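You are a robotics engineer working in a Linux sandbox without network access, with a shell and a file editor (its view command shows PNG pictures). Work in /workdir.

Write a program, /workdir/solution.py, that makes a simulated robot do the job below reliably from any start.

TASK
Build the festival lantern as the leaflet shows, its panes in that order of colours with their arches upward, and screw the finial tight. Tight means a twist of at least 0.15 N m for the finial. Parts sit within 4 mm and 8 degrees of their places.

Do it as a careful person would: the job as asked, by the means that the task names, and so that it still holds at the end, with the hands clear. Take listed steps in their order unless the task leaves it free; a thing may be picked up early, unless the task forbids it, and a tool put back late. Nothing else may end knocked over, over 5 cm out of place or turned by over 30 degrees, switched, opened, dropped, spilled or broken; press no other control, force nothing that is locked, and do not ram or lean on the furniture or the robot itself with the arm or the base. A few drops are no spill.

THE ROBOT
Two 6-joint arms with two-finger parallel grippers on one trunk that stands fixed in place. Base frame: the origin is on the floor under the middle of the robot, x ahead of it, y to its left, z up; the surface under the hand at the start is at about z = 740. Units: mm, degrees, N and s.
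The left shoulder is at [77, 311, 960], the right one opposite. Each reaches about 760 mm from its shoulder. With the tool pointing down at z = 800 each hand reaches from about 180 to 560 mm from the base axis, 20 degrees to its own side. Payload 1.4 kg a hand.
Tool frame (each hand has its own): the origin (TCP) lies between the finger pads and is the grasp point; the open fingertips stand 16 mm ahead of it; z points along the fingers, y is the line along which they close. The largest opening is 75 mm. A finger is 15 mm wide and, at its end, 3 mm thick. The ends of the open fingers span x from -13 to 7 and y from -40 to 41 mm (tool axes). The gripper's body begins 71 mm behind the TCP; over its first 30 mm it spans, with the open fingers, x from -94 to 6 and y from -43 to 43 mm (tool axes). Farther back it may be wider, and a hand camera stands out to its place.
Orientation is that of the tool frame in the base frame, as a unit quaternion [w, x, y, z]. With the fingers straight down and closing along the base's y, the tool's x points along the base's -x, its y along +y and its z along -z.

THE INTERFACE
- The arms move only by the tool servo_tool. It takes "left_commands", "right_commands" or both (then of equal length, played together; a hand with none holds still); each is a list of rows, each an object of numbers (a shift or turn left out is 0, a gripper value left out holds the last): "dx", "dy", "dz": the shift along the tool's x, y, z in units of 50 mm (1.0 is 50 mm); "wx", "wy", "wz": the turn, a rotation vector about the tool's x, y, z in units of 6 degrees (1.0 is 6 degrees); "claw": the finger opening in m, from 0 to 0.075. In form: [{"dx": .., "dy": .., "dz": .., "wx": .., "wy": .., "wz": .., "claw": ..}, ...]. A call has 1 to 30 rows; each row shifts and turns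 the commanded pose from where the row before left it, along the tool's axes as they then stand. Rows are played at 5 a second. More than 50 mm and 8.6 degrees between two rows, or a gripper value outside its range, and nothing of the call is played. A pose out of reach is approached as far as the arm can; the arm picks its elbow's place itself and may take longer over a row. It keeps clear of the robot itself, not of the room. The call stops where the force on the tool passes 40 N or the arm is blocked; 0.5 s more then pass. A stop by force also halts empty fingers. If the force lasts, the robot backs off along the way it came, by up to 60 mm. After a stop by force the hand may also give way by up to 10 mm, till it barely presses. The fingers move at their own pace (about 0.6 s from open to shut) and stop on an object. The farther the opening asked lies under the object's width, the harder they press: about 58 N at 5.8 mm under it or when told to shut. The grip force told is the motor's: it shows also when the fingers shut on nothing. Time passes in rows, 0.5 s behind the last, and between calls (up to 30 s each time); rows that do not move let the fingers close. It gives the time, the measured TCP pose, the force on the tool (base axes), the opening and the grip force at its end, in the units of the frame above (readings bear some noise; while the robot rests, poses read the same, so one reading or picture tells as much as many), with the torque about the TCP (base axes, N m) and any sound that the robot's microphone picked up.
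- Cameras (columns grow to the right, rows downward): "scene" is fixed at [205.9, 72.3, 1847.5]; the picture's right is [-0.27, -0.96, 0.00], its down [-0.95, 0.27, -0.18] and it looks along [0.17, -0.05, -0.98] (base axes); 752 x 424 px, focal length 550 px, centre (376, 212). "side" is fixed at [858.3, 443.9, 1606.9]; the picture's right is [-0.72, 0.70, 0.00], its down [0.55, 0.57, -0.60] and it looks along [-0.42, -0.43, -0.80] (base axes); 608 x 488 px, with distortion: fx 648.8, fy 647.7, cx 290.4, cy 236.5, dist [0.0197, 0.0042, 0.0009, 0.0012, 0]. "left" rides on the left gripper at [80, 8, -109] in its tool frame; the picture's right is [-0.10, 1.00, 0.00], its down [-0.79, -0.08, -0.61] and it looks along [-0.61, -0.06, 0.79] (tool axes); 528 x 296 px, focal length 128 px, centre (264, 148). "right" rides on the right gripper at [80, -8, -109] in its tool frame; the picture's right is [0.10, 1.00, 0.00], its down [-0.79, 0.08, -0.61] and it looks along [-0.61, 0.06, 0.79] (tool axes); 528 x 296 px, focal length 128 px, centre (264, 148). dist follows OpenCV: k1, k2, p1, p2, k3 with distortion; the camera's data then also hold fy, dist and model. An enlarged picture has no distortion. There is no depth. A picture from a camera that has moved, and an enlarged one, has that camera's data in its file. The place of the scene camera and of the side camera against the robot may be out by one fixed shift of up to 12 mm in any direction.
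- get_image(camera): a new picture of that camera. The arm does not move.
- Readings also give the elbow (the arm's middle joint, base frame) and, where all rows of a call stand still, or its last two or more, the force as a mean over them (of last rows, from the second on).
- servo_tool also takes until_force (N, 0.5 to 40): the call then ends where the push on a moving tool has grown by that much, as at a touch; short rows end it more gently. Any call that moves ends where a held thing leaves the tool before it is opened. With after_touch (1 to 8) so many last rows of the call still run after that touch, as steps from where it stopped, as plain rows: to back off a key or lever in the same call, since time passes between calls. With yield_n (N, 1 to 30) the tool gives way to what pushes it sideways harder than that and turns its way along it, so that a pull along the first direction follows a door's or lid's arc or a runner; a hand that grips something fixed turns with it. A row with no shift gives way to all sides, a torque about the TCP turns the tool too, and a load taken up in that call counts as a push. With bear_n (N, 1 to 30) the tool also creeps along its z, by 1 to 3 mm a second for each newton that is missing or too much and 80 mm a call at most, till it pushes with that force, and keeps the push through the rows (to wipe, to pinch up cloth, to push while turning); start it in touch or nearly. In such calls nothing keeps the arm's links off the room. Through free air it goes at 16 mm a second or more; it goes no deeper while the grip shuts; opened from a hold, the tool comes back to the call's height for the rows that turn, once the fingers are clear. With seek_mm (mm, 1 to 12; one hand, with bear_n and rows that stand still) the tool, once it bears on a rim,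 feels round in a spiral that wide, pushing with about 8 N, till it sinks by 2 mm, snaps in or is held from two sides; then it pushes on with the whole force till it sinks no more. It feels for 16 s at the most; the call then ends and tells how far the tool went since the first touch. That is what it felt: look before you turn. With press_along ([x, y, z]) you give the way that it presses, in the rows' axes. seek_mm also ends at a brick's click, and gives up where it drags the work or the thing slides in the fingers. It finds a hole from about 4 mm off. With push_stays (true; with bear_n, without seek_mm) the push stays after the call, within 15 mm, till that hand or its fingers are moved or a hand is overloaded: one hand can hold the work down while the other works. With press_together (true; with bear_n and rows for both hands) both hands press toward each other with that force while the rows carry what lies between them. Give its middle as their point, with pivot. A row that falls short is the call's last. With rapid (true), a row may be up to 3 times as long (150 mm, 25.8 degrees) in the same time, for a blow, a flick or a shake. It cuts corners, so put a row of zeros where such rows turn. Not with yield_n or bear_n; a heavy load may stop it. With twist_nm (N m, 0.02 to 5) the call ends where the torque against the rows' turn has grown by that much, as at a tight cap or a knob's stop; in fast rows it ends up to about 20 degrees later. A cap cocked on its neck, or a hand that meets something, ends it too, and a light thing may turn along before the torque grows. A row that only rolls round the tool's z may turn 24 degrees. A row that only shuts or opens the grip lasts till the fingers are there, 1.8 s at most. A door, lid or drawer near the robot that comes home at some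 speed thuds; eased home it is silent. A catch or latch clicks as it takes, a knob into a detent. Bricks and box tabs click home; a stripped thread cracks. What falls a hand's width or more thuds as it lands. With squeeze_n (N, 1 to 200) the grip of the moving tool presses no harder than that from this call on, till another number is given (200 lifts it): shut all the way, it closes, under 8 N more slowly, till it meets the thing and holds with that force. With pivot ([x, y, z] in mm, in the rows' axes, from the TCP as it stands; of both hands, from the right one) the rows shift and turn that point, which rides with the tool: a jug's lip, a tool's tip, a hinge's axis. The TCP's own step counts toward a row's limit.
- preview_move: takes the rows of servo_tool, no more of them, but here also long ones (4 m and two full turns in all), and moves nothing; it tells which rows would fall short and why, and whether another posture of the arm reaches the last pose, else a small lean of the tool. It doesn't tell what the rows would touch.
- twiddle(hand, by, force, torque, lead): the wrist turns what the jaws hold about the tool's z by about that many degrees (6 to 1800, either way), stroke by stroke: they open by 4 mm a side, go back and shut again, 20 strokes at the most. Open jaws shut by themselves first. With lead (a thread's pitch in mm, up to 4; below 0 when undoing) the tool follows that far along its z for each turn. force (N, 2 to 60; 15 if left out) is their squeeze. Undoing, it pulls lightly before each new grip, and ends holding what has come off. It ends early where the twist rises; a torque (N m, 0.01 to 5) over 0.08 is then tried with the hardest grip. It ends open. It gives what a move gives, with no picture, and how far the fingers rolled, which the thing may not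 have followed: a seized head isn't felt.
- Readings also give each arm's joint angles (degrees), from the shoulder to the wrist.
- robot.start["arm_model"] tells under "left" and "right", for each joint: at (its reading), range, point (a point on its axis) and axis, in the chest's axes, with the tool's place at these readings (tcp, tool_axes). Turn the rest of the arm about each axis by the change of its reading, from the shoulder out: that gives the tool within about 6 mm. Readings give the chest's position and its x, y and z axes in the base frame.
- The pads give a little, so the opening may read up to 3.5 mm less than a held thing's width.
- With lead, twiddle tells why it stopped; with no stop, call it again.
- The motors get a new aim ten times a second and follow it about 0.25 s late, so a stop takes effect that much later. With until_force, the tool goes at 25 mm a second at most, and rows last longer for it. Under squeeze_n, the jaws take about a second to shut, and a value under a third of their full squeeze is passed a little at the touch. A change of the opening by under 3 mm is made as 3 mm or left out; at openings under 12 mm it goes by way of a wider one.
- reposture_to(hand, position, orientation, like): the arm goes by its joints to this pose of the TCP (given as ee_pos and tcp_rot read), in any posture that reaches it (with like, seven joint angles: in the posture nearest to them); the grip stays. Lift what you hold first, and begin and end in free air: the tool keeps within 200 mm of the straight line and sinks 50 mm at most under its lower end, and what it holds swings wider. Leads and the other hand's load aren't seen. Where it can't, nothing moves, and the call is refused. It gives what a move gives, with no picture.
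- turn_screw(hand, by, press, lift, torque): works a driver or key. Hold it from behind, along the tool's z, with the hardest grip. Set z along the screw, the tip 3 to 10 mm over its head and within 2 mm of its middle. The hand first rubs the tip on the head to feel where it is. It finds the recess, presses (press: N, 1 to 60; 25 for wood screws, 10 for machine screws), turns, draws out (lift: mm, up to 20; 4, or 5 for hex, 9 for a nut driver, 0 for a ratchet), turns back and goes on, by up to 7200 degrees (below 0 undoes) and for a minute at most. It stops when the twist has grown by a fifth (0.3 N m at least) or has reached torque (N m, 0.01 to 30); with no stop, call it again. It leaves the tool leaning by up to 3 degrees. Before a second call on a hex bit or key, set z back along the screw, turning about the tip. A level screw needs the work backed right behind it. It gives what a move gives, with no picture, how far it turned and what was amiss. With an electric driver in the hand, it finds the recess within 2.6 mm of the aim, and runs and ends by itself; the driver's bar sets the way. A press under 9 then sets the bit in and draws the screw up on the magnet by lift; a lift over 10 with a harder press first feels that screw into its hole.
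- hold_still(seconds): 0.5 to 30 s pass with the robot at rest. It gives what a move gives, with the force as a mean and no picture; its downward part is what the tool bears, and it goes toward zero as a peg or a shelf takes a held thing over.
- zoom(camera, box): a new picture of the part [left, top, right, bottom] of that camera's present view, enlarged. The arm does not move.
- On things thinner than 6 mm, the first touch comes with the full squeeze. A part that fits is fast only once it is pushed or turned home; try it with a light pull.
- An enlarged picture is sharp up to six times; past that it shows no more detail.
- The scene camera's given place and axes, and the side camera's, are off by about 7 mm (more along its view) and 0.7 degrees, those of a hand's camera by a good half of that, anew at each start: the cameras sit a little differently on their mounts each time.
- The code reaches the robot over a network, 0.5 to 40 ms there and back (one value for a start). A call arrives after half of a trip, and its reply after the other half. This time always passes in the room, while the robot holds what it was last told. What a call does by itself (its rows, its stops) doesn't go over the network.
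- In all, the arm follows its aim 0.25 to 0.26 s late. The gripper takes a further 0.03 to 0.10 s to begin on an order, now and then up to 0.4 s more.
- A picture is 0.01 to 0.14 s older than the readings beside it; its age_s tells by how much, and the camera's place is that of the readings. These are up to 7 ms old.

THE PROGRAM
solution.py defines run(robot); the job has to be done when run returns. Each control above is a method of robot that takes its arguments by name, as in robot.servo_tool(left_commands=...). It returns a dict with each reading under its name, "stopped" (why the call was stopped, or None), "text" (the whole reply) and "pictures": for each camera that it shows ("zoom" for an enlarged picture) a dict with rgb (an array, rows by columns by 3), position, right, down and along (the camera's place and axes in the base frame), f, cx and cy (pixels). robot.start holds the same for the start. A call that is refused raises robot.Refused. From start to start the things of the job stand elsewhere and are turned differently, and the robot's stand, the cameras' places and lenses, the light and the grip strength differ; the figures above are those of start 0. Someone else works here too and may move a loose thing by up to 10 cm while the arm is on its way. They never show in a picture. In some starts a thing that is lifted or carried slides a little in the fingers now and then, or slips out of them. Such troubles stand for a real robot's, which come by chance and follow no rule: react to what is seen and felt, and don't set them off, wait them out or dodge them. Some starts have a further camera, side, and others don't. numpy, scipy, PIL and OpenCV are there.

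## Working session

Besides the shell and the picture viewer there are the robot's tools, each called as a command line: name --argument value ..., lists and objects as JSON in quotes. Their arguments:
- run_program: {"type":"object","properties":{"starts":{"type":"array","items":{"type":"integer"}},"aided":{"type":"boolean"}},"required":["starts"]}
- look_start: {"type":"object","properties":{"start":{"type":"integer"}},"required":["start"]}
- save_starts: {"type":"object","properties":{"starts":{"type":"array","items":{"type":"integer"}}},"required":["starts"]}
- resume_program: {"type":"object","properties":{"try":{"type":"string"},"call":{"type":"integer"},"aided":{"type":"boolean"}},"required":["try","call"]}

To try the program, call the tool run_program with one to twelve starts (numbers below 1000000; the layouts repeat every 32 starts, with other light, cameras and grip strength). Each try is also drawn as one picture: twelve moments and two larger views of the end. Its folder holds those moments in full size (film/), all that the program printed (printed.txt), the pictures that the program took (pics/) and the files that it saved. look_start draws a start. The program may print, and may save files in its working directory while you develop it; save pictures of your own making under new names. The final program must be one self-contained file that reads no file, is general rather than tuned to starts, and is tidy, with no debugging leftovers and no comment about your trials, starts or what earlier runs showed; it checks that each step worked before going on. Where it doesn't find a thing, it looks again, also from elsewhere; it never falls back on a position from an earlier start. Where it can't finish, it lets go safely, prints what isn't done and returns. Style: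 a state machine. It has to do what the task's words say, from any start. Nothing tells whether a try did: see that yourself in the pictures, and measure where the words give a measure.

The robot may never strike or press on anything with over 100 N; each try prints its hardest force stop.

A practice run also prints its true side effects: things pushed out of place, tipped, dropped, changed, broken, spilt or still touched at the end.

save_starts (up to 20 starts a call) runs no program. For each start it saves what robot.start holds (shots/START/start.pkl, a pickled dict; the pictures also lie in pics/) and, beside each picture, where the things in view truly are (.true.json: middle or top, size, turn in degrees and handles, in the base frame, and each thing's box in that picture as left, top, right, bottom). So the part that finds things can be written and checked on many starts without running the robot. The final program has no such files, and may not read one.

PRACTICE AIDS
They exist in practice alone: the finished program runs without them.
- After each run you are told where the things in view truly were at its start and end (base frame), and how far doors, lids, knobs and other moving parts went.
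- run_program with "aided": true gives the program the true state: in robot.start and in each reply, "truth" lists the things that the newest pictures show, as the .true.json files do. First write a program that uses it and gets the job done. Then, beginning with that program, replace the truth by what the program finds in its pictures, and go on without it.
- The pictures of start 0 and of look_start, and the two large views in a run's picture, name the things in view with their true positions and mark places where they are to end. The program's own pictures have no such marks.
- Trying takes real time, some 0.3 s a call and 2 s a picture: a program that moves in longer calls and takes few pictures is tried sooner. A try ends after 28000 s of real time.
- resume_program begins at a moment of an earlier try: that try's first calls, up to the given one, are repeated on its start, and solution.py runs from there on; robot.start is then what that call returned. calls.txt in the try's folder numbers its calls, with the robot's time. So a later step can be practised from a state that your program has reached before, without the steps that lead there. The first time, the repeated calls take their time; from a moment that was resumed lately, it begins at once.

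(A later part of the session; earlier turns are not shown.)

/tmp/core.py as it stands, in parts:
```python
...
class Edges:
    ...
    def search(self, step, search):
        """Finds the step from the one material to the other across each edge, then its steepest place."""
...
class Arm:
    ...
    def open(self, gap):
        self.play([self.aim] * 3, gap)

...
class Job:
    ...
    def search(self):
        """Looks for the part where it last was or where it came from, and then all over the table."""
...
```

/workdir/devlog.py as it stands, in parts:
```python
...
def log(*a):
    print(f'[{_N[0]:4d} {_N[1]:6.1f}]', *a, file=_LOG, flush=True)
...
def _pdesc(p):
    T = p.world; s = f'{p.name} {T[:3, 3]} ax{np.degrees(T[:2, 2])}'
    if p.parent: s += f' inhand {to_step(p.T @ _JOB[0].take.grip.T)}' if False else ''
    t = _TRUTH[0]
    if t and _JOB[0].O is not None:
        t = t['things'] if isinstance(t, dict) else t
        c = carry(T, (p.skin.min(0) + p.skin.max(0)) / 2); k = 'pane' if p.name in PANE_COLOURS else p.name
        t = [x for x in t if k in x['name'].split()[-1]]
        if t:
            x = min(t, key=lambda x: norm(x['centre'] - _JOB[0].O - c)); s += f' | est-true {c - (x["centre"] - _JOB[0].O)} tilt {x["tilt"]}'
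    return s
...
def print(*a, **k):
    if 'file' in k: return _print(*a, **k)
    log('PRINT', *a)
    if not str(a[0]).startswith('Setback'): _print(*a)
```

```bash
cd /workdir && cat tile.py && python3 -c "
import cv2,numpy as np
a=[cv2.imread(f'runs/034_start32/o{n:03d}.jpg') for n in (59,60,61)]
w=max(x.shape[1] for x in a)
cv2.imwrite('v/a.png',np.vstack([np.pad(x,((0,0),(0,w-x.shape[1]),(0,0))) for x in a]))"; sed -n 225,236p runs/034_start32/calls.txt | cut -c1-400
```

```text
import cv2, numpy as np, sys
# usage: tile.py out ncols scale files...
out=sys.argv[1]; nc=int(sys.argv[2]); sc=float(sys.argv[3]); ims=[]
for f in sys.argv[4:]:
    im=cv2.imread(f)
    if im is None: print('missing',f); continue
    im=cv2.resize(im,None,fx=sc,fy=sc,interpolation=cv2.INTER_AREA if sc<1 else cv2.INTER_CUBIC)
    cv2.putText(im,f.split('/')[-1][:-4][:24],(3,12),0,0.45,(0,255,0),1); ims.append(im)
H=max(i.shape[0] for i in ims); W=max(i.shape[1] for i in ims)
ims=[cv2.copyMakeBorder(i,0,H-i.shape[0],0,W-i.shape[1],0) for i in ims]
while len(ims)%nc: ims.append(ims[0]*0)
cv2.imwrite(out,np.vstack([np.hstack(ims[i:i+nc]) for i in range(0,len(ims),nc)]))
225 250.5 s servo_tool
226 250.5 s get_image
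227 250.5 s zoom
228 250.5 s zoom
229 252.4 s servo_tool
230 253.8 s servo_tool
231 255.3 s servo_tool
232 255.3 s get_image
233 255.3 s zoom
234 255.3 s zoom
235 259.0 s hold_still
236 259.0 s get_image
```

View /workdir/v/a.png

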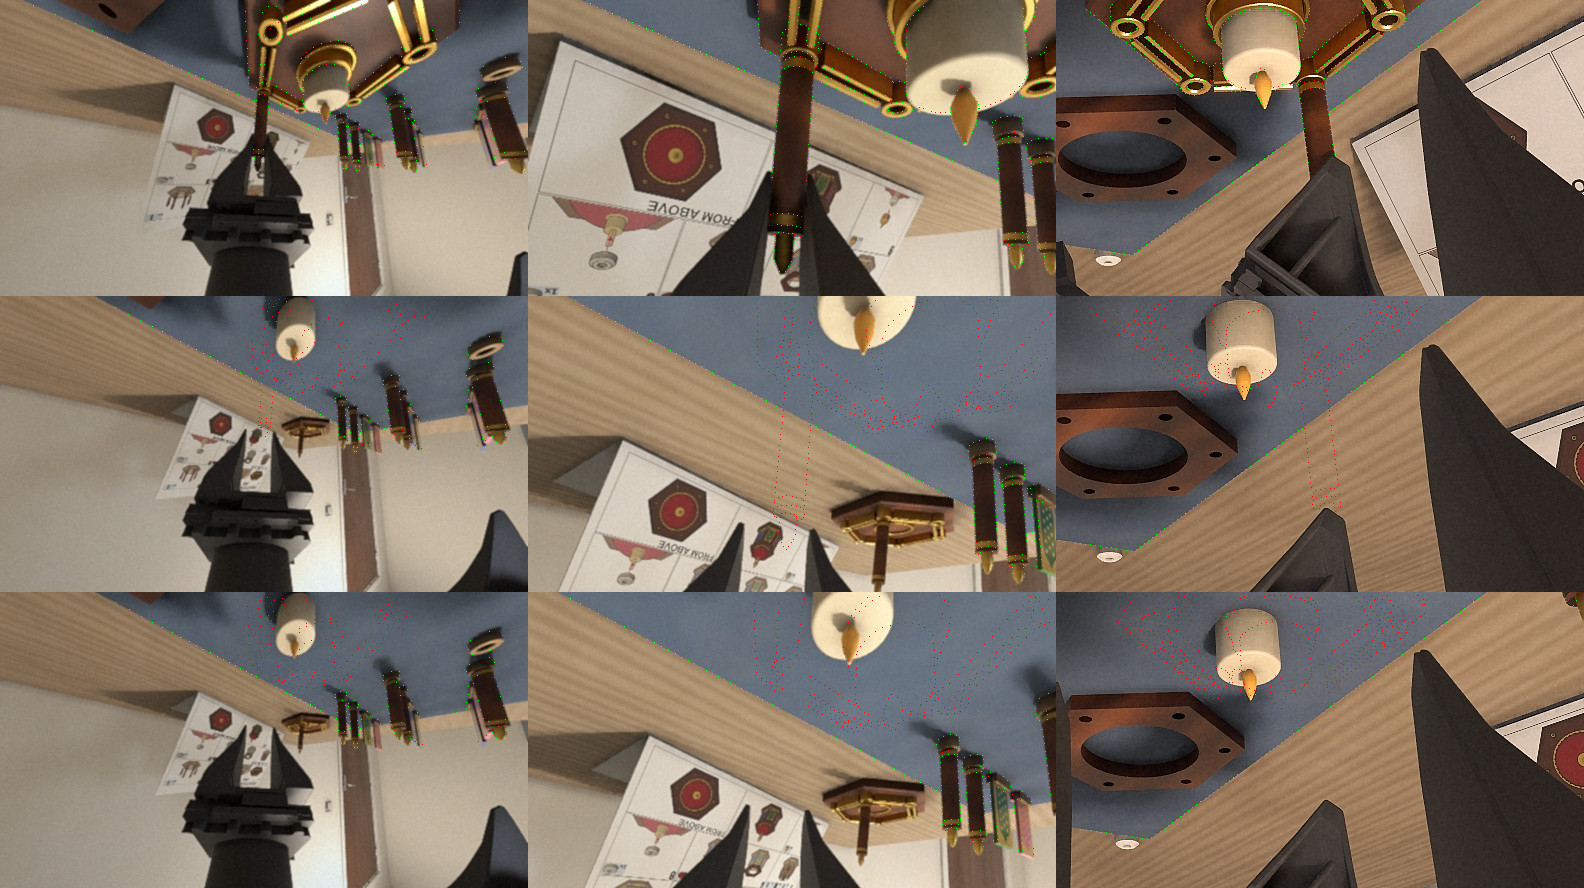

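```bash
cd /workdir && cat > seg.py <<'E'
# seg.py RUN_startK from to [regex to drop] : compact log segment
import sys,re
L=open(f'/workdir/runs/{sys.argv[1]}/log.txt').read().split('\n'); a,b=int(sys.argv[2]),int(sys.argv[3]); drop=sys.argv[4] if len(sys.argv)>4 else 'PRINT'
for l in L:
    try: c=int(l[1:5])
    except Exception: continue
    if a<=c<=b and not re.search(drop+'|PRINT',l):
        s=l[13:]; s=re.sub(r'-?\d+\.\d*',lambda m:f'{float(m.group()):.1f}'.replace('-0.0','0').replace('.0','') if abs(float(m.group()))>=1 else f'{float(m.group()):.2f}'.replace('0.','.').replace('-.00','0').replace('.00','0'),s)
        s=re.sub(r'\s+',' ',s).replace('[ ','[').replace(' ]',']').replace('claw None ','').replace('est-true','E')
        s=re.sub(r' M \[.*?\]','',s); s=re.sub(r' [\d.]+s$','',s)
        if ' obs' in s: s=re.sub(r' d \[.*?\]','',s)
        print(c,s.strip()[:170])
E
python3 seg.py 034_start43 505 620 'play|recover' | head -90
```

```text
506 STATE check pink
509 obs136 l tcp [24.1 -38 156.5] sup 1183/.57
509 pink [30.3 -48.7 15.9] ax[.03 -.37] | E [.31 .02 -.09] tilt 1 moved [-.19 1.5 -.19 .09 .35 2.2] sup 129/.84
512 obs137 l tcp [24.4 -37.7 156.6] sup 1215/.58
512 pink [30.2 -48.2 16.1] ax[-.14 0] | E [.11 -.17 .07] tilt 0 moved [-.29 -.31 -.02 .05 -.04 .07] sup 142/.87
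512 STATE choose pink
512 STATE plan green
512 take l at [-25 352 0] tilt50 w4 c4.5 q[3 44 85 56 140 94] | put l at [57 3 16] tilt50 w4 c18.3 q[20 64 45 47 45 -57]
512 STATE fetch green
516 obs138 l tcp [-25.5 343.7 157.3] sup 339/.82
516 green [-25 352 0] ax[-.07 .10] | E [-.10 .08 0] tilt 0 moved [-.04 .01 0 -.10 -.07 -.25] sup 21/.86
519 obs139 l tcp [-23.9 344 116.6] sup 502/.77
519 green [-24.9 352 0] ax[.06 .10] | E [.10 .09 0] tilt 0 moved [.10 0 0 0 .14 -.33] sup 22/.65
522 obs140 l tcp [-24.9 357.2 88.3] sup 508/.71
522 green [-24.9 352 0] ax[.04 .14] | E [.17 .12 0] tilt 0 moved [.08 0 0 -.04 -.02 .18] sup 9/.39
522 SETBACK fetch the green is not where it was
522 STATE search green
525 obs141 l tcp [-25.1 357.3 88.1] sup 492/.74
527 obs142 l tcp [-25.1 357.4 88.1] sup 527/.72
527 green [-24.9 352 0] ax[0 0] | E [.11 0 0] tilt 0 moved [.10 0 0 0 0 .11] sup 16/.35
527 STATE plan green
527 take l at [-25 352 0] tilt50 w4 c11.5 q[3 44 85 56 140 94] | put l at [57 3 16] tilt50 w4 c18.3 q[20 64 45 47 45 -57]
527 STATE fetch green
530 obs143 l tcp [-25.6 344.9 157.3] sup 325/.81
530 green [-24.9 352 0] ax[-.14 .07] | E [-.06 .05 0] tilt 0 moved [-.06 .01 0 -.07 -.15 -.36] sup 22/.90
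533 obs144 l tcp [-24.9 344.7 116.4] sup 504/.75
533 green [-24.9 352 0] ax[-.09 .11] | E [.06 .09 0] tilt 0 moved [.08 0 0 -.04 .05 .05] sup 22/.52
536 obs145 l tcp [-26.6 357 87.3] sup 535/.73
536 green [-24.8 352 0] ax[.07 .11] | E [.24 .08 0] tilt 0 moved [.06 0 0 0 .16 .12] sup 16/.43
539 obs146 l tcp [-24.8 357.4 87.9] sup 500/.73
539 green [-24.8 352 0] ax[-.17 .12] | E [.03 .10 0] tilt 0 moved [-.03 0 0 -.02 -.24 -.07] sup 3/.38
539 SETBACK fetch the green is not where it was
539 STATE search green
542 obs147 l tcp [-24.8 357.4 87.9] sup 480/.73
544 obs148 l tcp [-24.8 357.5 87.9] sup 506/.73
544 green [-24.9 352 0] ax[-.01 0] | E [.05 .01 0] tilt 0 moved [.06 .01 0 0 -.01 .17] sup 11/.43
544 STATE plan green
544 take l at [-25 352 0] tilt35 w47 c.70 q[-11 22 115 9 84 -9] | put l at [57 3 16] tilt35 w47 c28.6 q[32 56 54 41 109 29]
544 STATE fetch green
547 obs149 l tcp [-37.6 353 168.8] sup 681/.88
547 green [-24.8 352 .01] ax[.18 -.06] | E [.31 -.03 .01] tilt 0 moved [.12 .01 .01 .06 .18 .05] sup 117/.95
550 obs150 l tcp [-39.2 352.8 128.8] sup 702/.86
550 green [-24.9 352.1 .01] ax[.19 -.11] | E [.29 .02 .01] tilt 0 moved [-.02 .09 -.01 .05 .01 -.13] sup 141/.97
553 obs151 l tcp [-29.2 353.3 97.5] sup 701/.91
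553 green [-24.9 352.1 0] ax[.09 -.04] | E [.21 .09 0] tilt 0 moved [-.01 .01 -.01 -.08 -.10 0] sup 142/.98
556 obs152 l tcp [-29.2 352.6 97.5] sup 664/.87
556 green [-24.8 352.1 0] ax[.11 -.09] | E [.24 .08 0] tilt 0 moved [.02 .03 0 .05 .03 -.03] sup 142/.99
561 obs153 l tcp [-27.9 352 131.6] sup 675/.90
561 green [-23.9 351.8 32] ax[-.56 .10] | E [.70 -.13 -.98] tilt 0 moved [1.2 .05 -.96 .04 -.80 .01] sup 171/1
561 STATE carry green
566 obs154 l tcp [38.5 1.9 136.3] sup 1431/.66
566 green [32.3 1.5 38.5] ax[6 .26] | E [-.23 -.27 .28] tilt 6 moved [-11 .49 1.9 .29 7 -.14] sup 237/.78
568 SETBACK carry the green has slid in the fingers
568 STATE plan green
568 STATE carry green
572 obs155 l tcp [39.3 3 136.8] sup 1321/.62
572 green [36 3.1 39.3] ax[5.2 .10] | E [-.17 .14 .15] tilt 5 moved [-9.8 .26 .35 .16 6.5 -.06] sup 229/.74
574 SETBACK carry the green has slid in the fingers
574 STATE plan green
574 STATE carry green
578 obs156 l tcp [33.4 3.1 135.5] sup 627/.29
578 green [33.3 3 38.4] ax[3.9 .16] | E [.22 .09 .28] tilt 4 moved [-6.3 .31 .06 .22 4.2 .03] sup 233/.79
580 STATE fit green
584 obs157 l tcp [27.7 4.2 134.4] sup 1188/.56
584 green [31.4 2.6 37.8] ax[2.1 1.6] | E [.01 .85 -.22] tilt 2 moved [-3.9 .10 .22 .05 2.7 -.04] sup 208/.76
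590 obs158 l tcp [32.9 2 133.3] sup 1228/.57
590 green [30.3 2.7 37.5] ax[6.9 -.21] | E [.49 .52 .23] tilt 7 moved [-11.1 .13 .64 .10 7.5 -.12] sup 222/.77
592 SETBACK fit the green has slid in the fingers
592 STATE plan green
592 STATE carry green
596 obs159 l tcp [31 4 132.8] sup 1154/.54
596 green [32 4.1 38.1] ax[5.6 .14] | E [.14 .19 -.09] tilt 6 moved [-9.4 .31 .48 .21 6.3 -.07] sup 212/.73
598 SETBACK carry the green has slid in the fingers
598 STATE plan green
598 STATE carry green
602 obs160 l tcp [30.3 2.5 131.7] sup 1169/.56
602 green [32.2 2.2 38.2] ax[5.7 .32] | E [.42 .46 -.01] tilt 6 moved [-9.4 .24 .47 .16 6.2 -.13] sup 234/.78
604 SETBACK carry the green has slid in the fingers
604 STATE plan green
604 STATE carry green
608 obs161 l tcp [29.8 1.8 130.9] sup 1120/.55
608 green [34 1.2 38.7] ax[4.6 .57] | E [.46 .61 -.45] tilt 5 moved [-8.8 .21 .47 .14 5.7 -.13] sup 232/.78
610 SETBACK carry the green has slid in the fingers
610 STATE plan green
610 STATE carry green
614 obs162 l tcp [29.3 1.6 130.3] sup 1052/.54
614 green [35.8 .33 39.1] ax[3.5 1.1] | E [.42 .13 -.02] tilt 4 moved [-7.4 .18 .15 .11 4.9 -.10] sup 242/.81
616 SETBACK carry the green has slid in the fingers
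616 STATE plan green
616 SETBACK plan the green cannot be put anywhere as it is held
```

```bash
cd /workdir && cat > ov.py <<'E'
# ov.py RUN_startK n1 n2 ... : stack overlays into v/a.png  (S=scale)
import cv2,numpy as np,sys,os
a=[cv2.imread(f'runs/{sys.argv[1]}/o{int(n):03d}.jpg') for n in sys.argv[2:]]
for x,n in zip(a,sys.argv[2:]): cv2.putText(x,n,(3,14),0,0.5,(0,255,255),1)
w=max(x.shape[1] for x in a); s=float(os.environ.get('S',1))
im=np.vstack([np.pad(x,((0,0),(0,w-x.shape[1]),(0,0))) for x in a])
cv2.imwrite('v/a.png',cv2.resize(im,None,fx=s,fy=s,interpolation=cv2.INTER_AREA))
E
python3 ov.py 034_start43 140 154 155 156; python3 seg.py 034_start43 556 578 'obs|E \[' 
```

```text
556 green [-24.8 352.1 0] ax[.11 -.09] | E [.24 .08 0] tilt 0 moved [.02 .03 0 .05 .03 -.03] sup 142/.99
557 play l n6 claw 0 {'squeeze_n': 15} tcp [-27.9 352.7 98.6] err [-.49 -.25 -.71] .21 F [.30 .80 1.5] gap 46.2
558 play l n4 tcp [-26.9 352.3 113.8] err [-.66 -.80 -2.2] .23 F [-.90 -.30 -2.4] gap 46.2
559 play l n5 tcp [-28.5 353.1 131.6] err [-2 -.52 -1.4] .16 F [.40 -.20 -.70] gap 46.2
561 green [-23.9 351.8 32] ax[-.56 .10] | E [.70 -.13 -.98] tilt 0 moved [1.2 .05 -.96 .04 -.80 .01] sup 171/1
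561 STATE carry green
563 play l n34 tcp [37.9 .96 135.8] err [1.9 -2.1 2.3] 1.1 F [-1 .80 2.8] gap 46.2
566 green [32.3 1.5 38.5] ax[6 .26] | E [-.23 -.27 .28] tilt 6 moved [-11 .49 1.9 .29 7 -.14] sup 237/.78
568 SETBACK carry the green has slid in the fingers
568 STATE recover green
568 STATE recover green
568 STATE plan green
568 STATE carry green
569 play l n23 tcp [38.8 2.3 136.6] err [3.9 -1.7 5.7] 2 F [1.2 .30 4.7] gap 46.2
572 green [36 3.1 39.3] ax[5.2 .10] | E [-.17 .14 .15] tilt 5 moved [-9.8 .26 .35 .16 6.5 -.06] sup 229/.74
574 SETBACK carry the green has slid in the fingers
574 STATE recover green
574 STATE recover green
574 STATE plan green
574 STATE carry green
575 play l n24 tcp [33.9 3.5 135.4] err [1.3 .17 6.7] 1.4 F [-.70 .40 3.7] gap 46.2
578 green [33.3 3 38.4] ax[3.9 .16] | E [.22 .09 .28] tilt 4 moved [-6.3 .31 .06 .22 4.2 .03] sup 233/.79
```

View /workdir/v/a.png

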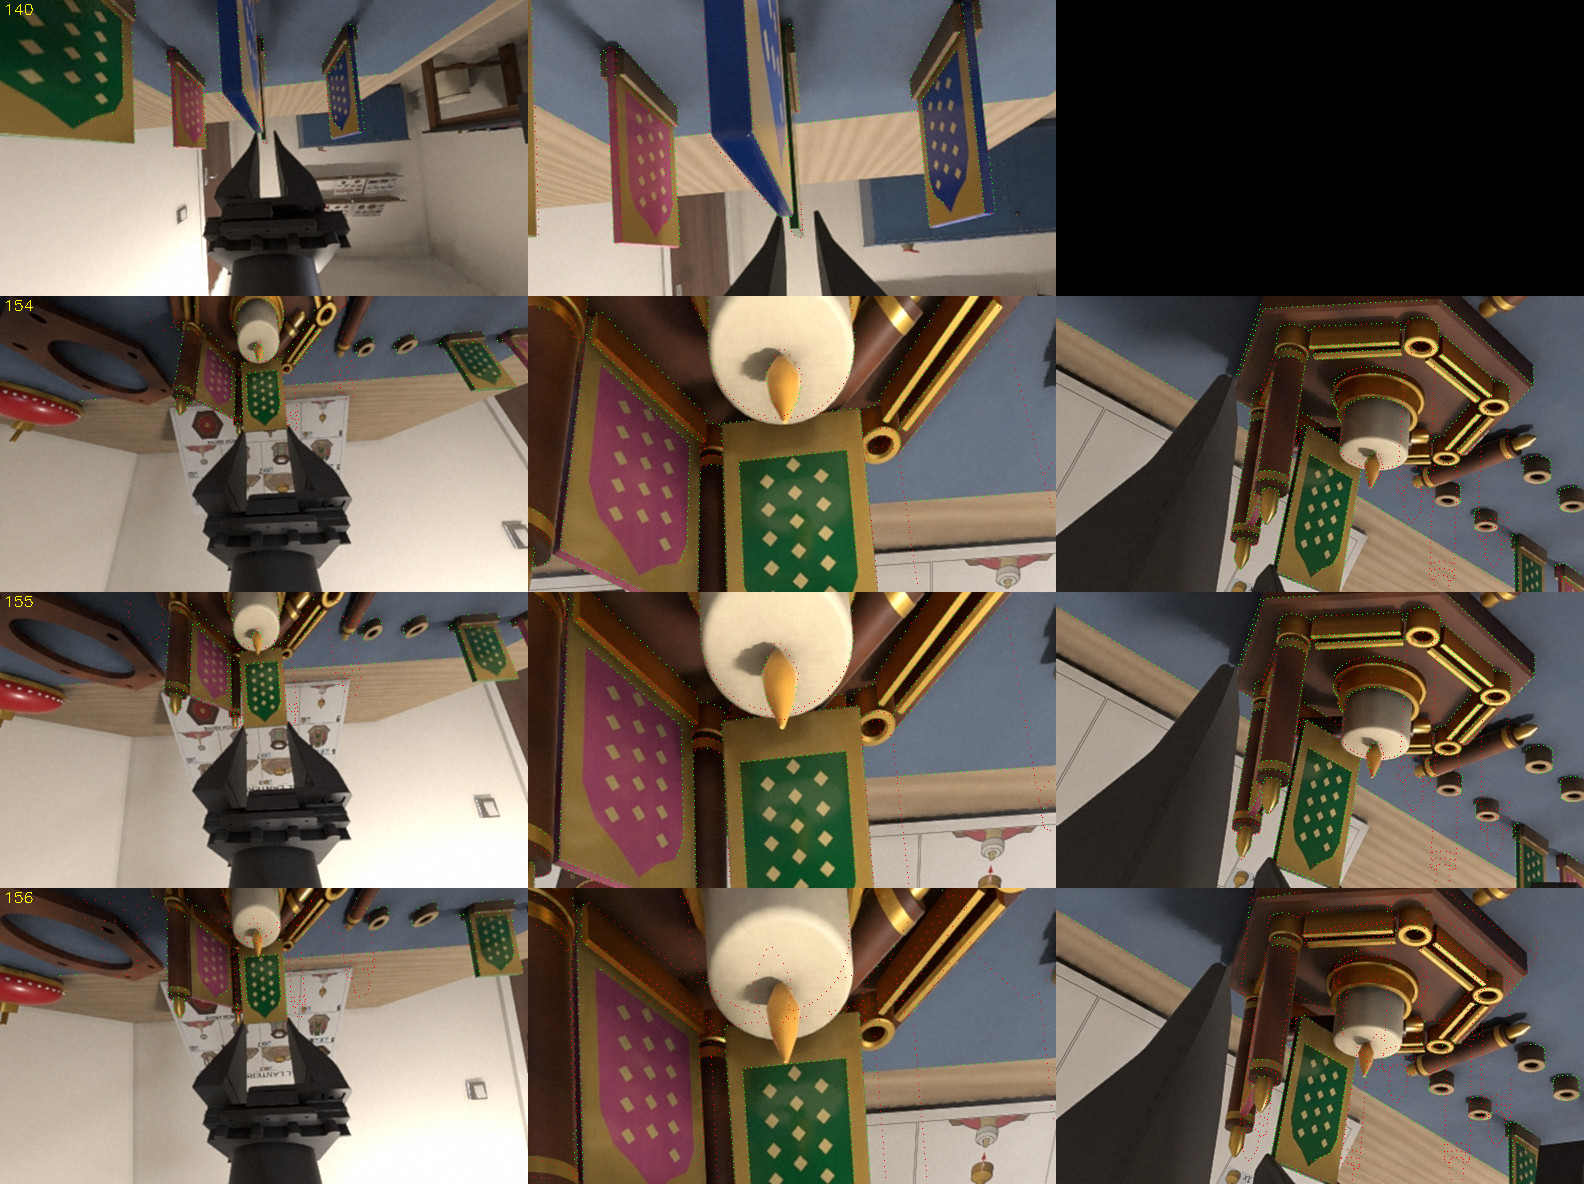

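```bash
cd /workdir && python3 seg.py 034_start43 470 509 | cut -c1-150; python3 ov.py 034_start43 134 135 136
```

```text
472 obs127 l tcp [18.9 -29.4 134.4] sup 1767/.84
472 pink [21.5 -33.9 36.4] ax[-.18 .24] | E [-.60 .25 .40] tilt 0 moved [-.02 .03 .09 .01 -.10 -.02] sup 229/.95
473 play l n2 tcp [18.6 -29.7 134.5] err [-.70 -.22 -1.4] .24 F [.40 -1 -.40] gap 46.2
476 obs128 l tcp [18.7 -29.2 134.2] sup 1777/.85
476 pink [21.3 -33.8 36.1] ax[-.20 .31] | E [.17 -.55 .10] tilt 0 moved [.13 .01 -.10 0 -.13 0] sup 226/.94
477 play l n2 tcp [17.4 -29.1 132.7] err [-1.1 .12 -2.5] .61 F [1.4 -.30 -.90] gap 46.2
480 obs129 l tcp [17.6 -28.5 132.6] sup 1755/.84
480 pink [19.8 -32.8 34.5] ax[.10 .06] | E [-.15 .27 .54] tilt 0 moved [-.09 0 .04 0 .11 .07] sup 216/.90
481 play l n2 tcp [16.8 -28.5 131.8] err [-1.8 .58 -1.9] .30 F [1.7 -.80 -.10] gap 46.2
484 obs130 l tcp [17.2 -28.3 131.8] sup 1758/.84
484 pink [19.3 -32.5 33.8] ax[.17 -.04] | E [-.58 .45 -.25] tilt 0 moved [-.02 -.01 -.02 0 .09 0] sup 209/.90
485 play l n2 tcp [17.5 -29.3 132.7] err [-1.7 .36 -1.9] .34 F [.70 -.60 -.70] gap 46.2
488 obs131 l tcp [17.5 -29.3 132.8] sup 1782/.85
488 pink [19.7 -33.6 34.8] ax[.08 .08] | E [-.21 .44 -.23] tilt 0 moved [.01 .01 .04 0 -.04 .01] sup 224/.94
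489 play l n6 tcp [27.1 -45.3 130.3] err [-1.2 -.15 -.49] .65 F [-1.9 .80 .50] gap 46.2
492 obs132 l tcp [27.2 -45.6 130.8] sup 1702/.86
492 pink [29.6 -50.1 32.8] ax[-.04 .17] | E [-.47 -.01 -.16] tilt 0 moved [-.29 0 .07 .02 .21 -.05] sup 139/.85
493 play l n3 tcp [27.3 -45.4 126.7] err [-1 -.56 .28] .19 F [.40 .90 .20] gap 46.2
496 obs133 l tcp [27.3 -45.8 126.4] sup 1691/.86
496 pink [29.7 -50.5 28.4] ax[-.06 .34] | E [-.38 -.24 .39] tilt 0 moved [.19 -.01 -.10 -.01 -.19 .01] sup 151/.96
497 play l n2 tcp [26.5 -45 128.7] err [-1.3 -.92 -2.5] .30 F [1.2 -.80 -.20] gap 46.2
500 obs134 l tcp [26.2 -45.1 128] sup 1705/.85
500 pink [28.3 -49.7 30] ax[.15 .22] | E [.40 -.50 -.01] tilt 0 moved [-.07 .03 .06 .03 .06 .01] sup 152/.89
501 play l n2 tcp [26.8 -44.9 123.7] err [-1.5 -1 .09] .48 F [1.4 0 .50] gap 46.2
504 obs135 l tcp [26.7 -45.4 123.9] sup 1635/.83
504 pink [28.8 -49.8 26.2] ax[.12 .04] | E [-.10 .28 .21] tilt 0 moved [-.43 .02 .27 .02 .28 -.01] sup 130/.93
504 STATE release pink
505 play l n3 claw 50 tcp [28.9 -46.6 125.8] err [.65 -2.1 2] .59 F [-.40 .50 -.10] gap 50.2
506 play l n5 tcp [24.9 -38.1 156.3] err [-.29 -.81 -2.4] .25 F [.20 -.60 -.40] gap 50.2
506 STATE check pink
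509 obs136 l tcp [24.1 -38 156.5] sup 1183/.57
509 pink [30.3 -48.7 15.9] ax[.03 -.37] | E [.31 .02 -.09] tilt 1 moved [-.19 1.5 -.19 .09 .35 2.2] sup 129/.84
```

View /workdir/v/a.png

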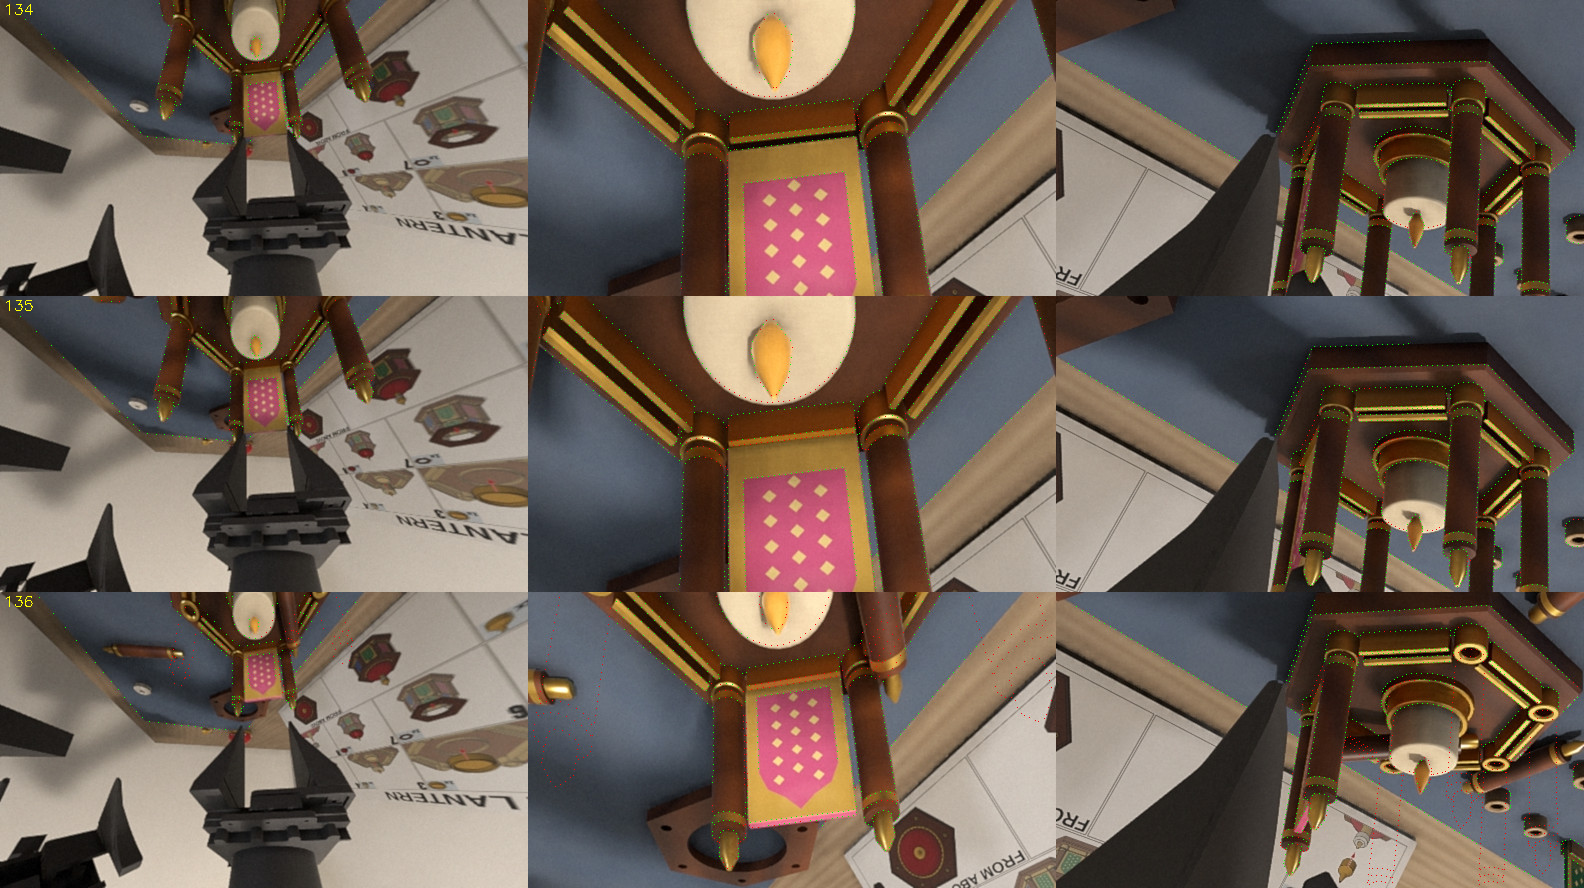

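```bash
cd /workdir && cat > rel.py <<'E'
import sys,re,glob,numpy as np
def vec(s): return np.array([float(x) for x in s.split()])
for d in sorted(glob.glob(f'runs/{sys.argv[1]}_*')):
    L=open(d+'/log.txt').read().split('\n'); st=None; last=None; part=''; put=''
    for i,l in enumerate(L):
        if 'STATE ' in l: st=l.split('STATE ')[1].split()
        if '| put' in l: put=' '.join(l.split('| put ')[1].split(']')[1].split()[:2])
        m=re.search(r'play (\w) n\d+ claw (\S+) .*tcp \[(.*?)\] err \[(.*?)\].* F \[(.*?)\]',l)
        if ' ax[' in l and st and len(st)>1 and l[13:].split()[0]==st[1]: part=l[13:]
        if m:
            e=vec(m[4])
            if st and st[0]=='release' and m[2]!='None' and st[1] in ('pillar','green','pink','blue'):
                nxt=next(x for x in L[i:] if ' obs' in x)
                p=vec(re.search(r'\[(.*?)\]',part)[1]); ax=vec(re.search(r'ax\[(.*?)\]',part)[1])
                print(d[-2:],l[1:5],st[1][:3],m[1],put,p.round(0),'ax',ax.round(1),'jump',(e-last[0]).round(1),'F',last[1].round(0),'sup',nxt.split('sup ')[1].split()[0].split('/')[1])
            last=(e,vec(m[5]))
E
python3 rel.py 034 | sed 's/  */ /g;s/\. / /g;s/\.\]/]/g' | cut -c1-130
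```

```text
32 230 pil r tilt40 w14.4 [ 58 -33 16] ax [0.9 0.4] jump [ 2.8 -2.3 3.1] F [-2 -0 -0] sup 0.28
32 343 pil r tilt40 w14.4 [ 86 -56 16] ax [-1.4 0.1] jump [1.1 0 1 ] F [-1 -1 -0] sup 0.24
32 475 pil r tilt40 w14.4 [ 73 -49 16] ax [-0.3 0.3] jump [-0.2 0.6 1 ] F [ 1 0 -2] sup 0.26
32 589 pil r tilt60 w14.4 [ 78 -66 16] ax [-0.3 -0.6] jump [-0.5 -0.2 -0.5] F [ 1 2 -0] sup 0.16
32 652 pil r tilt11 w14.4 [-104 -121 6] ax [-28.5 49.7] jump [-0.7 0.5 -0.7] F [-1 0 2] sup 0.30
32 719 pil r tilt65 w14.4 [ 63 -46 16] ax [-0.6 0.2] jump [-1 0.2 -0.1] F [ 0 0 -0] sup 0.26
32 820 pil l tilt50 w14.4 [ 70 -13 16] ax [ 6.7 -4.5] jump [-0.7 1.1 -0.3] F [ 2 -1 0] sup 0.18
34 183 pil r tilt30 w14.4 [ 58 -33 16] ax [ 0.4 -0.1] jump [0.1 0.5 0.5] F [-0 1 5] sup 0.86
34 249 pil r tilt30 w14.4 [ 1 -66 16] ax [-0.2 -0.1] jump [0.3 0.1 0.4] F [-1 -0 5] sup 0.87
34 326 pil r tilt40 w14.4 [58 33 16] ax [0.4 0.4] jump [ 0.1 -0.3 -0.8] F [-2 -0 6] sup 0.85
34 374 pil l tilt40 w14.4 [-57 -33 16] ax [-0.2 0.4] jump [-0.2 0 -0.5] F [-1 2 2] sup 0.83
35 202 pil l tilt50 w14.4 [ 57 -32 16] ax [1.2 0.1] jump [ 0.8 -0.5 1 ] F [ 1 0 -1] sup 0.87
35 267 pil l tilt40 w14.4 [58 34 16] ax [0.5 0.1] jump [ 0.3 -0.4 -1.4] F [-1 0 4] sup 0.85
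35 320 pil l tilt40 w14.4 [ 3 -66 16] ax [ 0.3 -0.2] jump [ 0.2 0.1 -0.3] F [-2 2 1] sup 0.87
35 377 pil l tilt40 w14.4 [ 0 66 16] ax [ 0.3 -0.1] jump [ 0.2 0 -0.2] F [-1 0 3] sup 0.85
35 437 pil l tilt40 w14.4 [-56 -34 16] ax [ 0.6 -0 ] jump [-0.1 -0.1 -0.8] F [-2 1 5] sup 0.87
35 494 pil l tilt40 w14.4 [-57 32 16] ax [0.3 0.3] jump [ 0 -0.1 -1.5] F [-2 1 4] sup 0.86
35 565 gre l tilt35 w47 [-24 352 -0] ax [-0.7 -0 ] jump [-2 -0.3 -2 ] F [1 1 3] sup 0.91
35 623 gre l tilt45 w47 [58 2 26] ax [ 0.3 -0 ] jump [ 0.8 -0.6 0.1] F [-1 1 0] sup 0.83
35 684 pin l tilt45 w47 [ 30 -49 27] ax [ 0.1 -0.2] jump [ 1 -1.1 0.2] F [0 0 1] sup 0.78
35 751 blu l tilt35 w4 [29 50 16] ax [-0.4 0.2] jump [-0.4 0.3 -0.9] F [ 1 -0 3] sup 0.77
35 814 blu l tilt30 w4 [-27 -50 16] ax [-0.4 0.4] jump [ 0.1 -0.3 -1.3] F [ 1 -1 3] sup 0.74
35 852 pin l tilt35 w47 [-100 352 0] ax [ 0.6 -0 ] jump [-0.8 -0.4 -1.7] F [-0 -1 3] sup 0.87
35 920 pin l tilt20 w4 [-28 49 16] ax [-0.4 0.3] jump [-0.2 -0.3 0 ] F [ 2 -1 5] sup 0.72
39 202 pil r tilt40 w14.4 [ 58 -32 16] ax [0.3 0.4] jump [0.7 0.1 0.4] F [-1 1 2] sup 0.87
39 261 pil r tilt40 w14.4 [ 1 -66 16] ax [-0.2 0.2] jump [ 0.4 -0.1 0.5] F [-2 -1 7] sup 0.89
39 316 pil r tilt50 w14.4 [58 33 16] ax [0.6 0.2] jump [ 0.4 0.5 -1.3] F [-3 -1 5] sup 0.87
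39 375 pil l tilt40 w14.4 [-57 -33 16] ax [-0 -0.1] jump [-0.2 1 -1.6] F [-1 1 3] sup 0.87
39 416 pil l tilt40 w14.4 [ 0 66 16] ax [ 0.4 -0.2] jump [-0.3 0 -1.5] F [-1 0 5] sup 0.85
39 457 pil l tilt40 w14.4 [-57 33 16] ax [ 0.4 -0.1] jump [-0.1 0 -0.3] F [-1 2 5] sup 0.85
39 514 pin r tilt45 w4 [ 29 -50 16] ax [0.5 0.4] jump [-0.1 0.1 -0.3] F [-2 -1 6] sup 0.82
39 662 gre l tilt55 w47 [-99 273 -0] ax [-0.1 -0.2] jump [-0.6 0.1 -1.1] F [0 0 1] sup 0.90
39 732 gre r tilt50 w4 [58 -1 16] ax [-0.6 -0.5] jump [ 0.9 -0.2 -0.2] F [1 0 3] sup 0.72
39 801 blu l tilt40 w4 [-28 -46 16] ax [-0.4 -0.1] jump [ 0 -0.2 -1.6] F [0 1 3] sup 0.76
39 850 blu l tilt35 w4 [28 51 16] ax [0.5 0.1] jump [ 0.5 0.1 -0.9] F [-1 1 3] sup 0.72
39 897 gre l tilt35 w4 [-57 1 16] ax [-0.3 -0 ] jump [ 0.1 0.3 -1.2] F [ 2 -1 5] sup 0.71
39 934 pin l tilt35 w47 [-99 273 -0] ax [ 0.3 -0.2] jump [0 0.1 0 ] F [ 1 -1 -0] sup 0.88
39 984 pin r tilt45 w4 [-29 49 16] ax [-0.6 0 ] jump [ 0.7 0 -0.5] F [-0 -0 3] sup 0.76
43 184 pil r tilt50 w14.4 [ 58 -33 16] ax [0.3 0.2] jump [-0.1 0.2 0.2] F [-3 -2 1] sup 0.85
43 258 pil l tilt40 w14.4 [ 0 -66 16] ax [ 0.3 -0 ] jump [-0.9 -0.1 -2 ] F [0 0 2] sup 0.88
43 299 pil l tilt40 w14.4 [58 33 16] ax [ 0.2 -0.3] jump [-0.2 -0.3 -1 ] F [-1 0 5] sup 0.84
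43 344 pil l tilt30 w14.4 [-57 -33 16] ax [ 0.5 -0.2] jump [ 0 0.1 -0.4] F [-1 0 4] sup 0.89
43 388 pil l tilt40 w14.4 [ 0 66 16] ax [0.2 0.2] jump [ 0.5 0.3 -0.2] F [-1 0 3] sup 0.83
43 433 pil l tilt30 w14.4 [-57 33 16] ax [ 0.5 -0.2] jump [0.2 0.4 0.5] F [-3 2 4] sup 0.85
43 505 pin l tilt35 w47 [ 29 -50 26] ax [0.1 0 ] jump [ 2.2 -1.1 1.9] F [1 0 0] sup 0.57
```

```bash
cd /workdir && ls *.py | tr '\n' ' '; ls runs | grep -E '^01[5-6]' | tr '\n' ' '; echo; cat lab.py | head -40; sed -n 1,60p x2.py | cut -c1-220
```

```text
a016.py a016b.py a017.py a_fine.py bundle.py c006.py crop.py dev.py devlog.py e1.py e2.py e3.py e4.py ed.py errm.py explib.py fing.py fingfit.py fitlog.py kin.py kitfit.py lab.py learn.py matc.py mont.py ov.py pairs.py pix.py plot.py r0.py rect.py rel.py seg.py solution.py st.py t_find.py t_k.py t_plan.py t_stroke.py tile.py x1.py x2.py x3.py x4.py 015_start0 015_start1 015_start2 015_start4 015_start7 016_start0 016_start1 016_start2 016_start7 016_start9 
import numpy as np
from scipy.spatial.transform import Rotation
class Lab:
    def __init__(s,robot,side='left'): s.r=robot; s.out=[]; s.side=side; s.last=robot.start
    def go(s,n,claw=None,move=None,tag='',**k):
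        rows=[{} for _ in range(n)]
        if claw is not None: rows[0]['claw']=claw/1000
        if move is not None:
            R=Rotation.from_quat(np.roll(s.last[s.side+'_tcp_rot'],-1)).as_matrix(); d=R.T@np.array(move,float)/50
            rows[0].update(dx=d[0],dy=d[1],dz=d[2])
        r=s.last=s.r.servo_tool(**{s.side+'_commands':rows},**k)
        h=[l for l in r['text'].split('\n') if 'heard' in l]
        f=r[s.side+'_ft_force']
        s.out.append(f"{tag}{r[s.side+'_finger_gap']}({f[0]:.0f},{f[1]:.0f},{f[2]:.0f})z{r[s.side+'_ee_pos'][2]%100:.1f}"+(' '+h[0] if h else '')+(' '+r['stopped'][:85] if r['stopped'] else ''))
        return bool(h or r['stopped'])
    def show(s,*a,n=300): print(*a,' | '.join(s.out)[-n:])
    def state(s):
        t=s.r.get_image(camera='right')['truth']; t=t['things'] if isinstance(t,dict) else t
        t=[x for x in t if np.hypot(x['centre'][0]-465,x['centre'][1]-20)<85]
        p=sorted((round(np.degrees(np.arctan2(x['centre'][1]-20,x['centre'][0]-465))/30),x['yaw'],x['tilt']) for x in t if 'pillar' in x['name'])
        o=[(x['name'][-3:],x['yaw'],x['tilt']) for x in t if 'pillar' not in x['name']]
        d=' '.join(f'{y:.0f},{a}' for _,y,a in p)+' '+' '.join(f'{n}{y:.0f},{a}' for n,y,a in o)
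        if d!=getattr(s,'d',None): s.out.append('['+d+']')
        s.d=d
        return len(p)<6 or max(a for *_,a in p)>4
    def do(s,*a,**k):
        r=s.go(*a,**k); return s.state() or r
def experiment(job):
    job.survey(); rng=np.random.default_rng(int(abs(job.robot.start['left_ee_pos'][0]*10))); D=[]
    arm=job.arms[1]; job.travel(arm,job.posture(arm,(330,300,960),10))
    while len(D)<500:
        p=[rng.uniform(130,340),rng.uniform(-620,150),rng.uniform(755,900)]
        T=pose(p,turn([0,0,rng.uniform(-180,180)])@DOWN@turn([0,-rng.uniform(-60,60),0]))
        q=arm.linkage.solve(T)
        if arm.linkage.margin(q)<3: continue
        way=[arm.linkage.chain(j)[0] for j in np.linspace(arm.linkage.solve(arm.aim),q,7)]
        rows=[dict(zip(arm.ROW,map(float,to_step(inverse(a)@b)/[50,50,50,6,6,6]))) for a,b in zip(way,way[1:])]
        try: r=job.robot.r.preview_move(right_commands=rows); t=r['text']; keys={k:v for k,v in r.items() if k not in('text','pictures')}
        except Exception as e: t='ERR '+str(e); keys=None
        D.append((T,q,t,keys))
    _pickle.dump((D,arm.linkage.__dict__),open('prev.pkl','wb'))
    job.travel(arm,job.posture(arm,(300,336,860),0))
    T=arm.aim
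    arm.robot=job.robot.r
    for k in range(4):
        r=job.robot.r.servo_tool(right_commands=[dict(dx=.3)]*3); log({k:v for k,v in r.items() if k!='pictures'})
```

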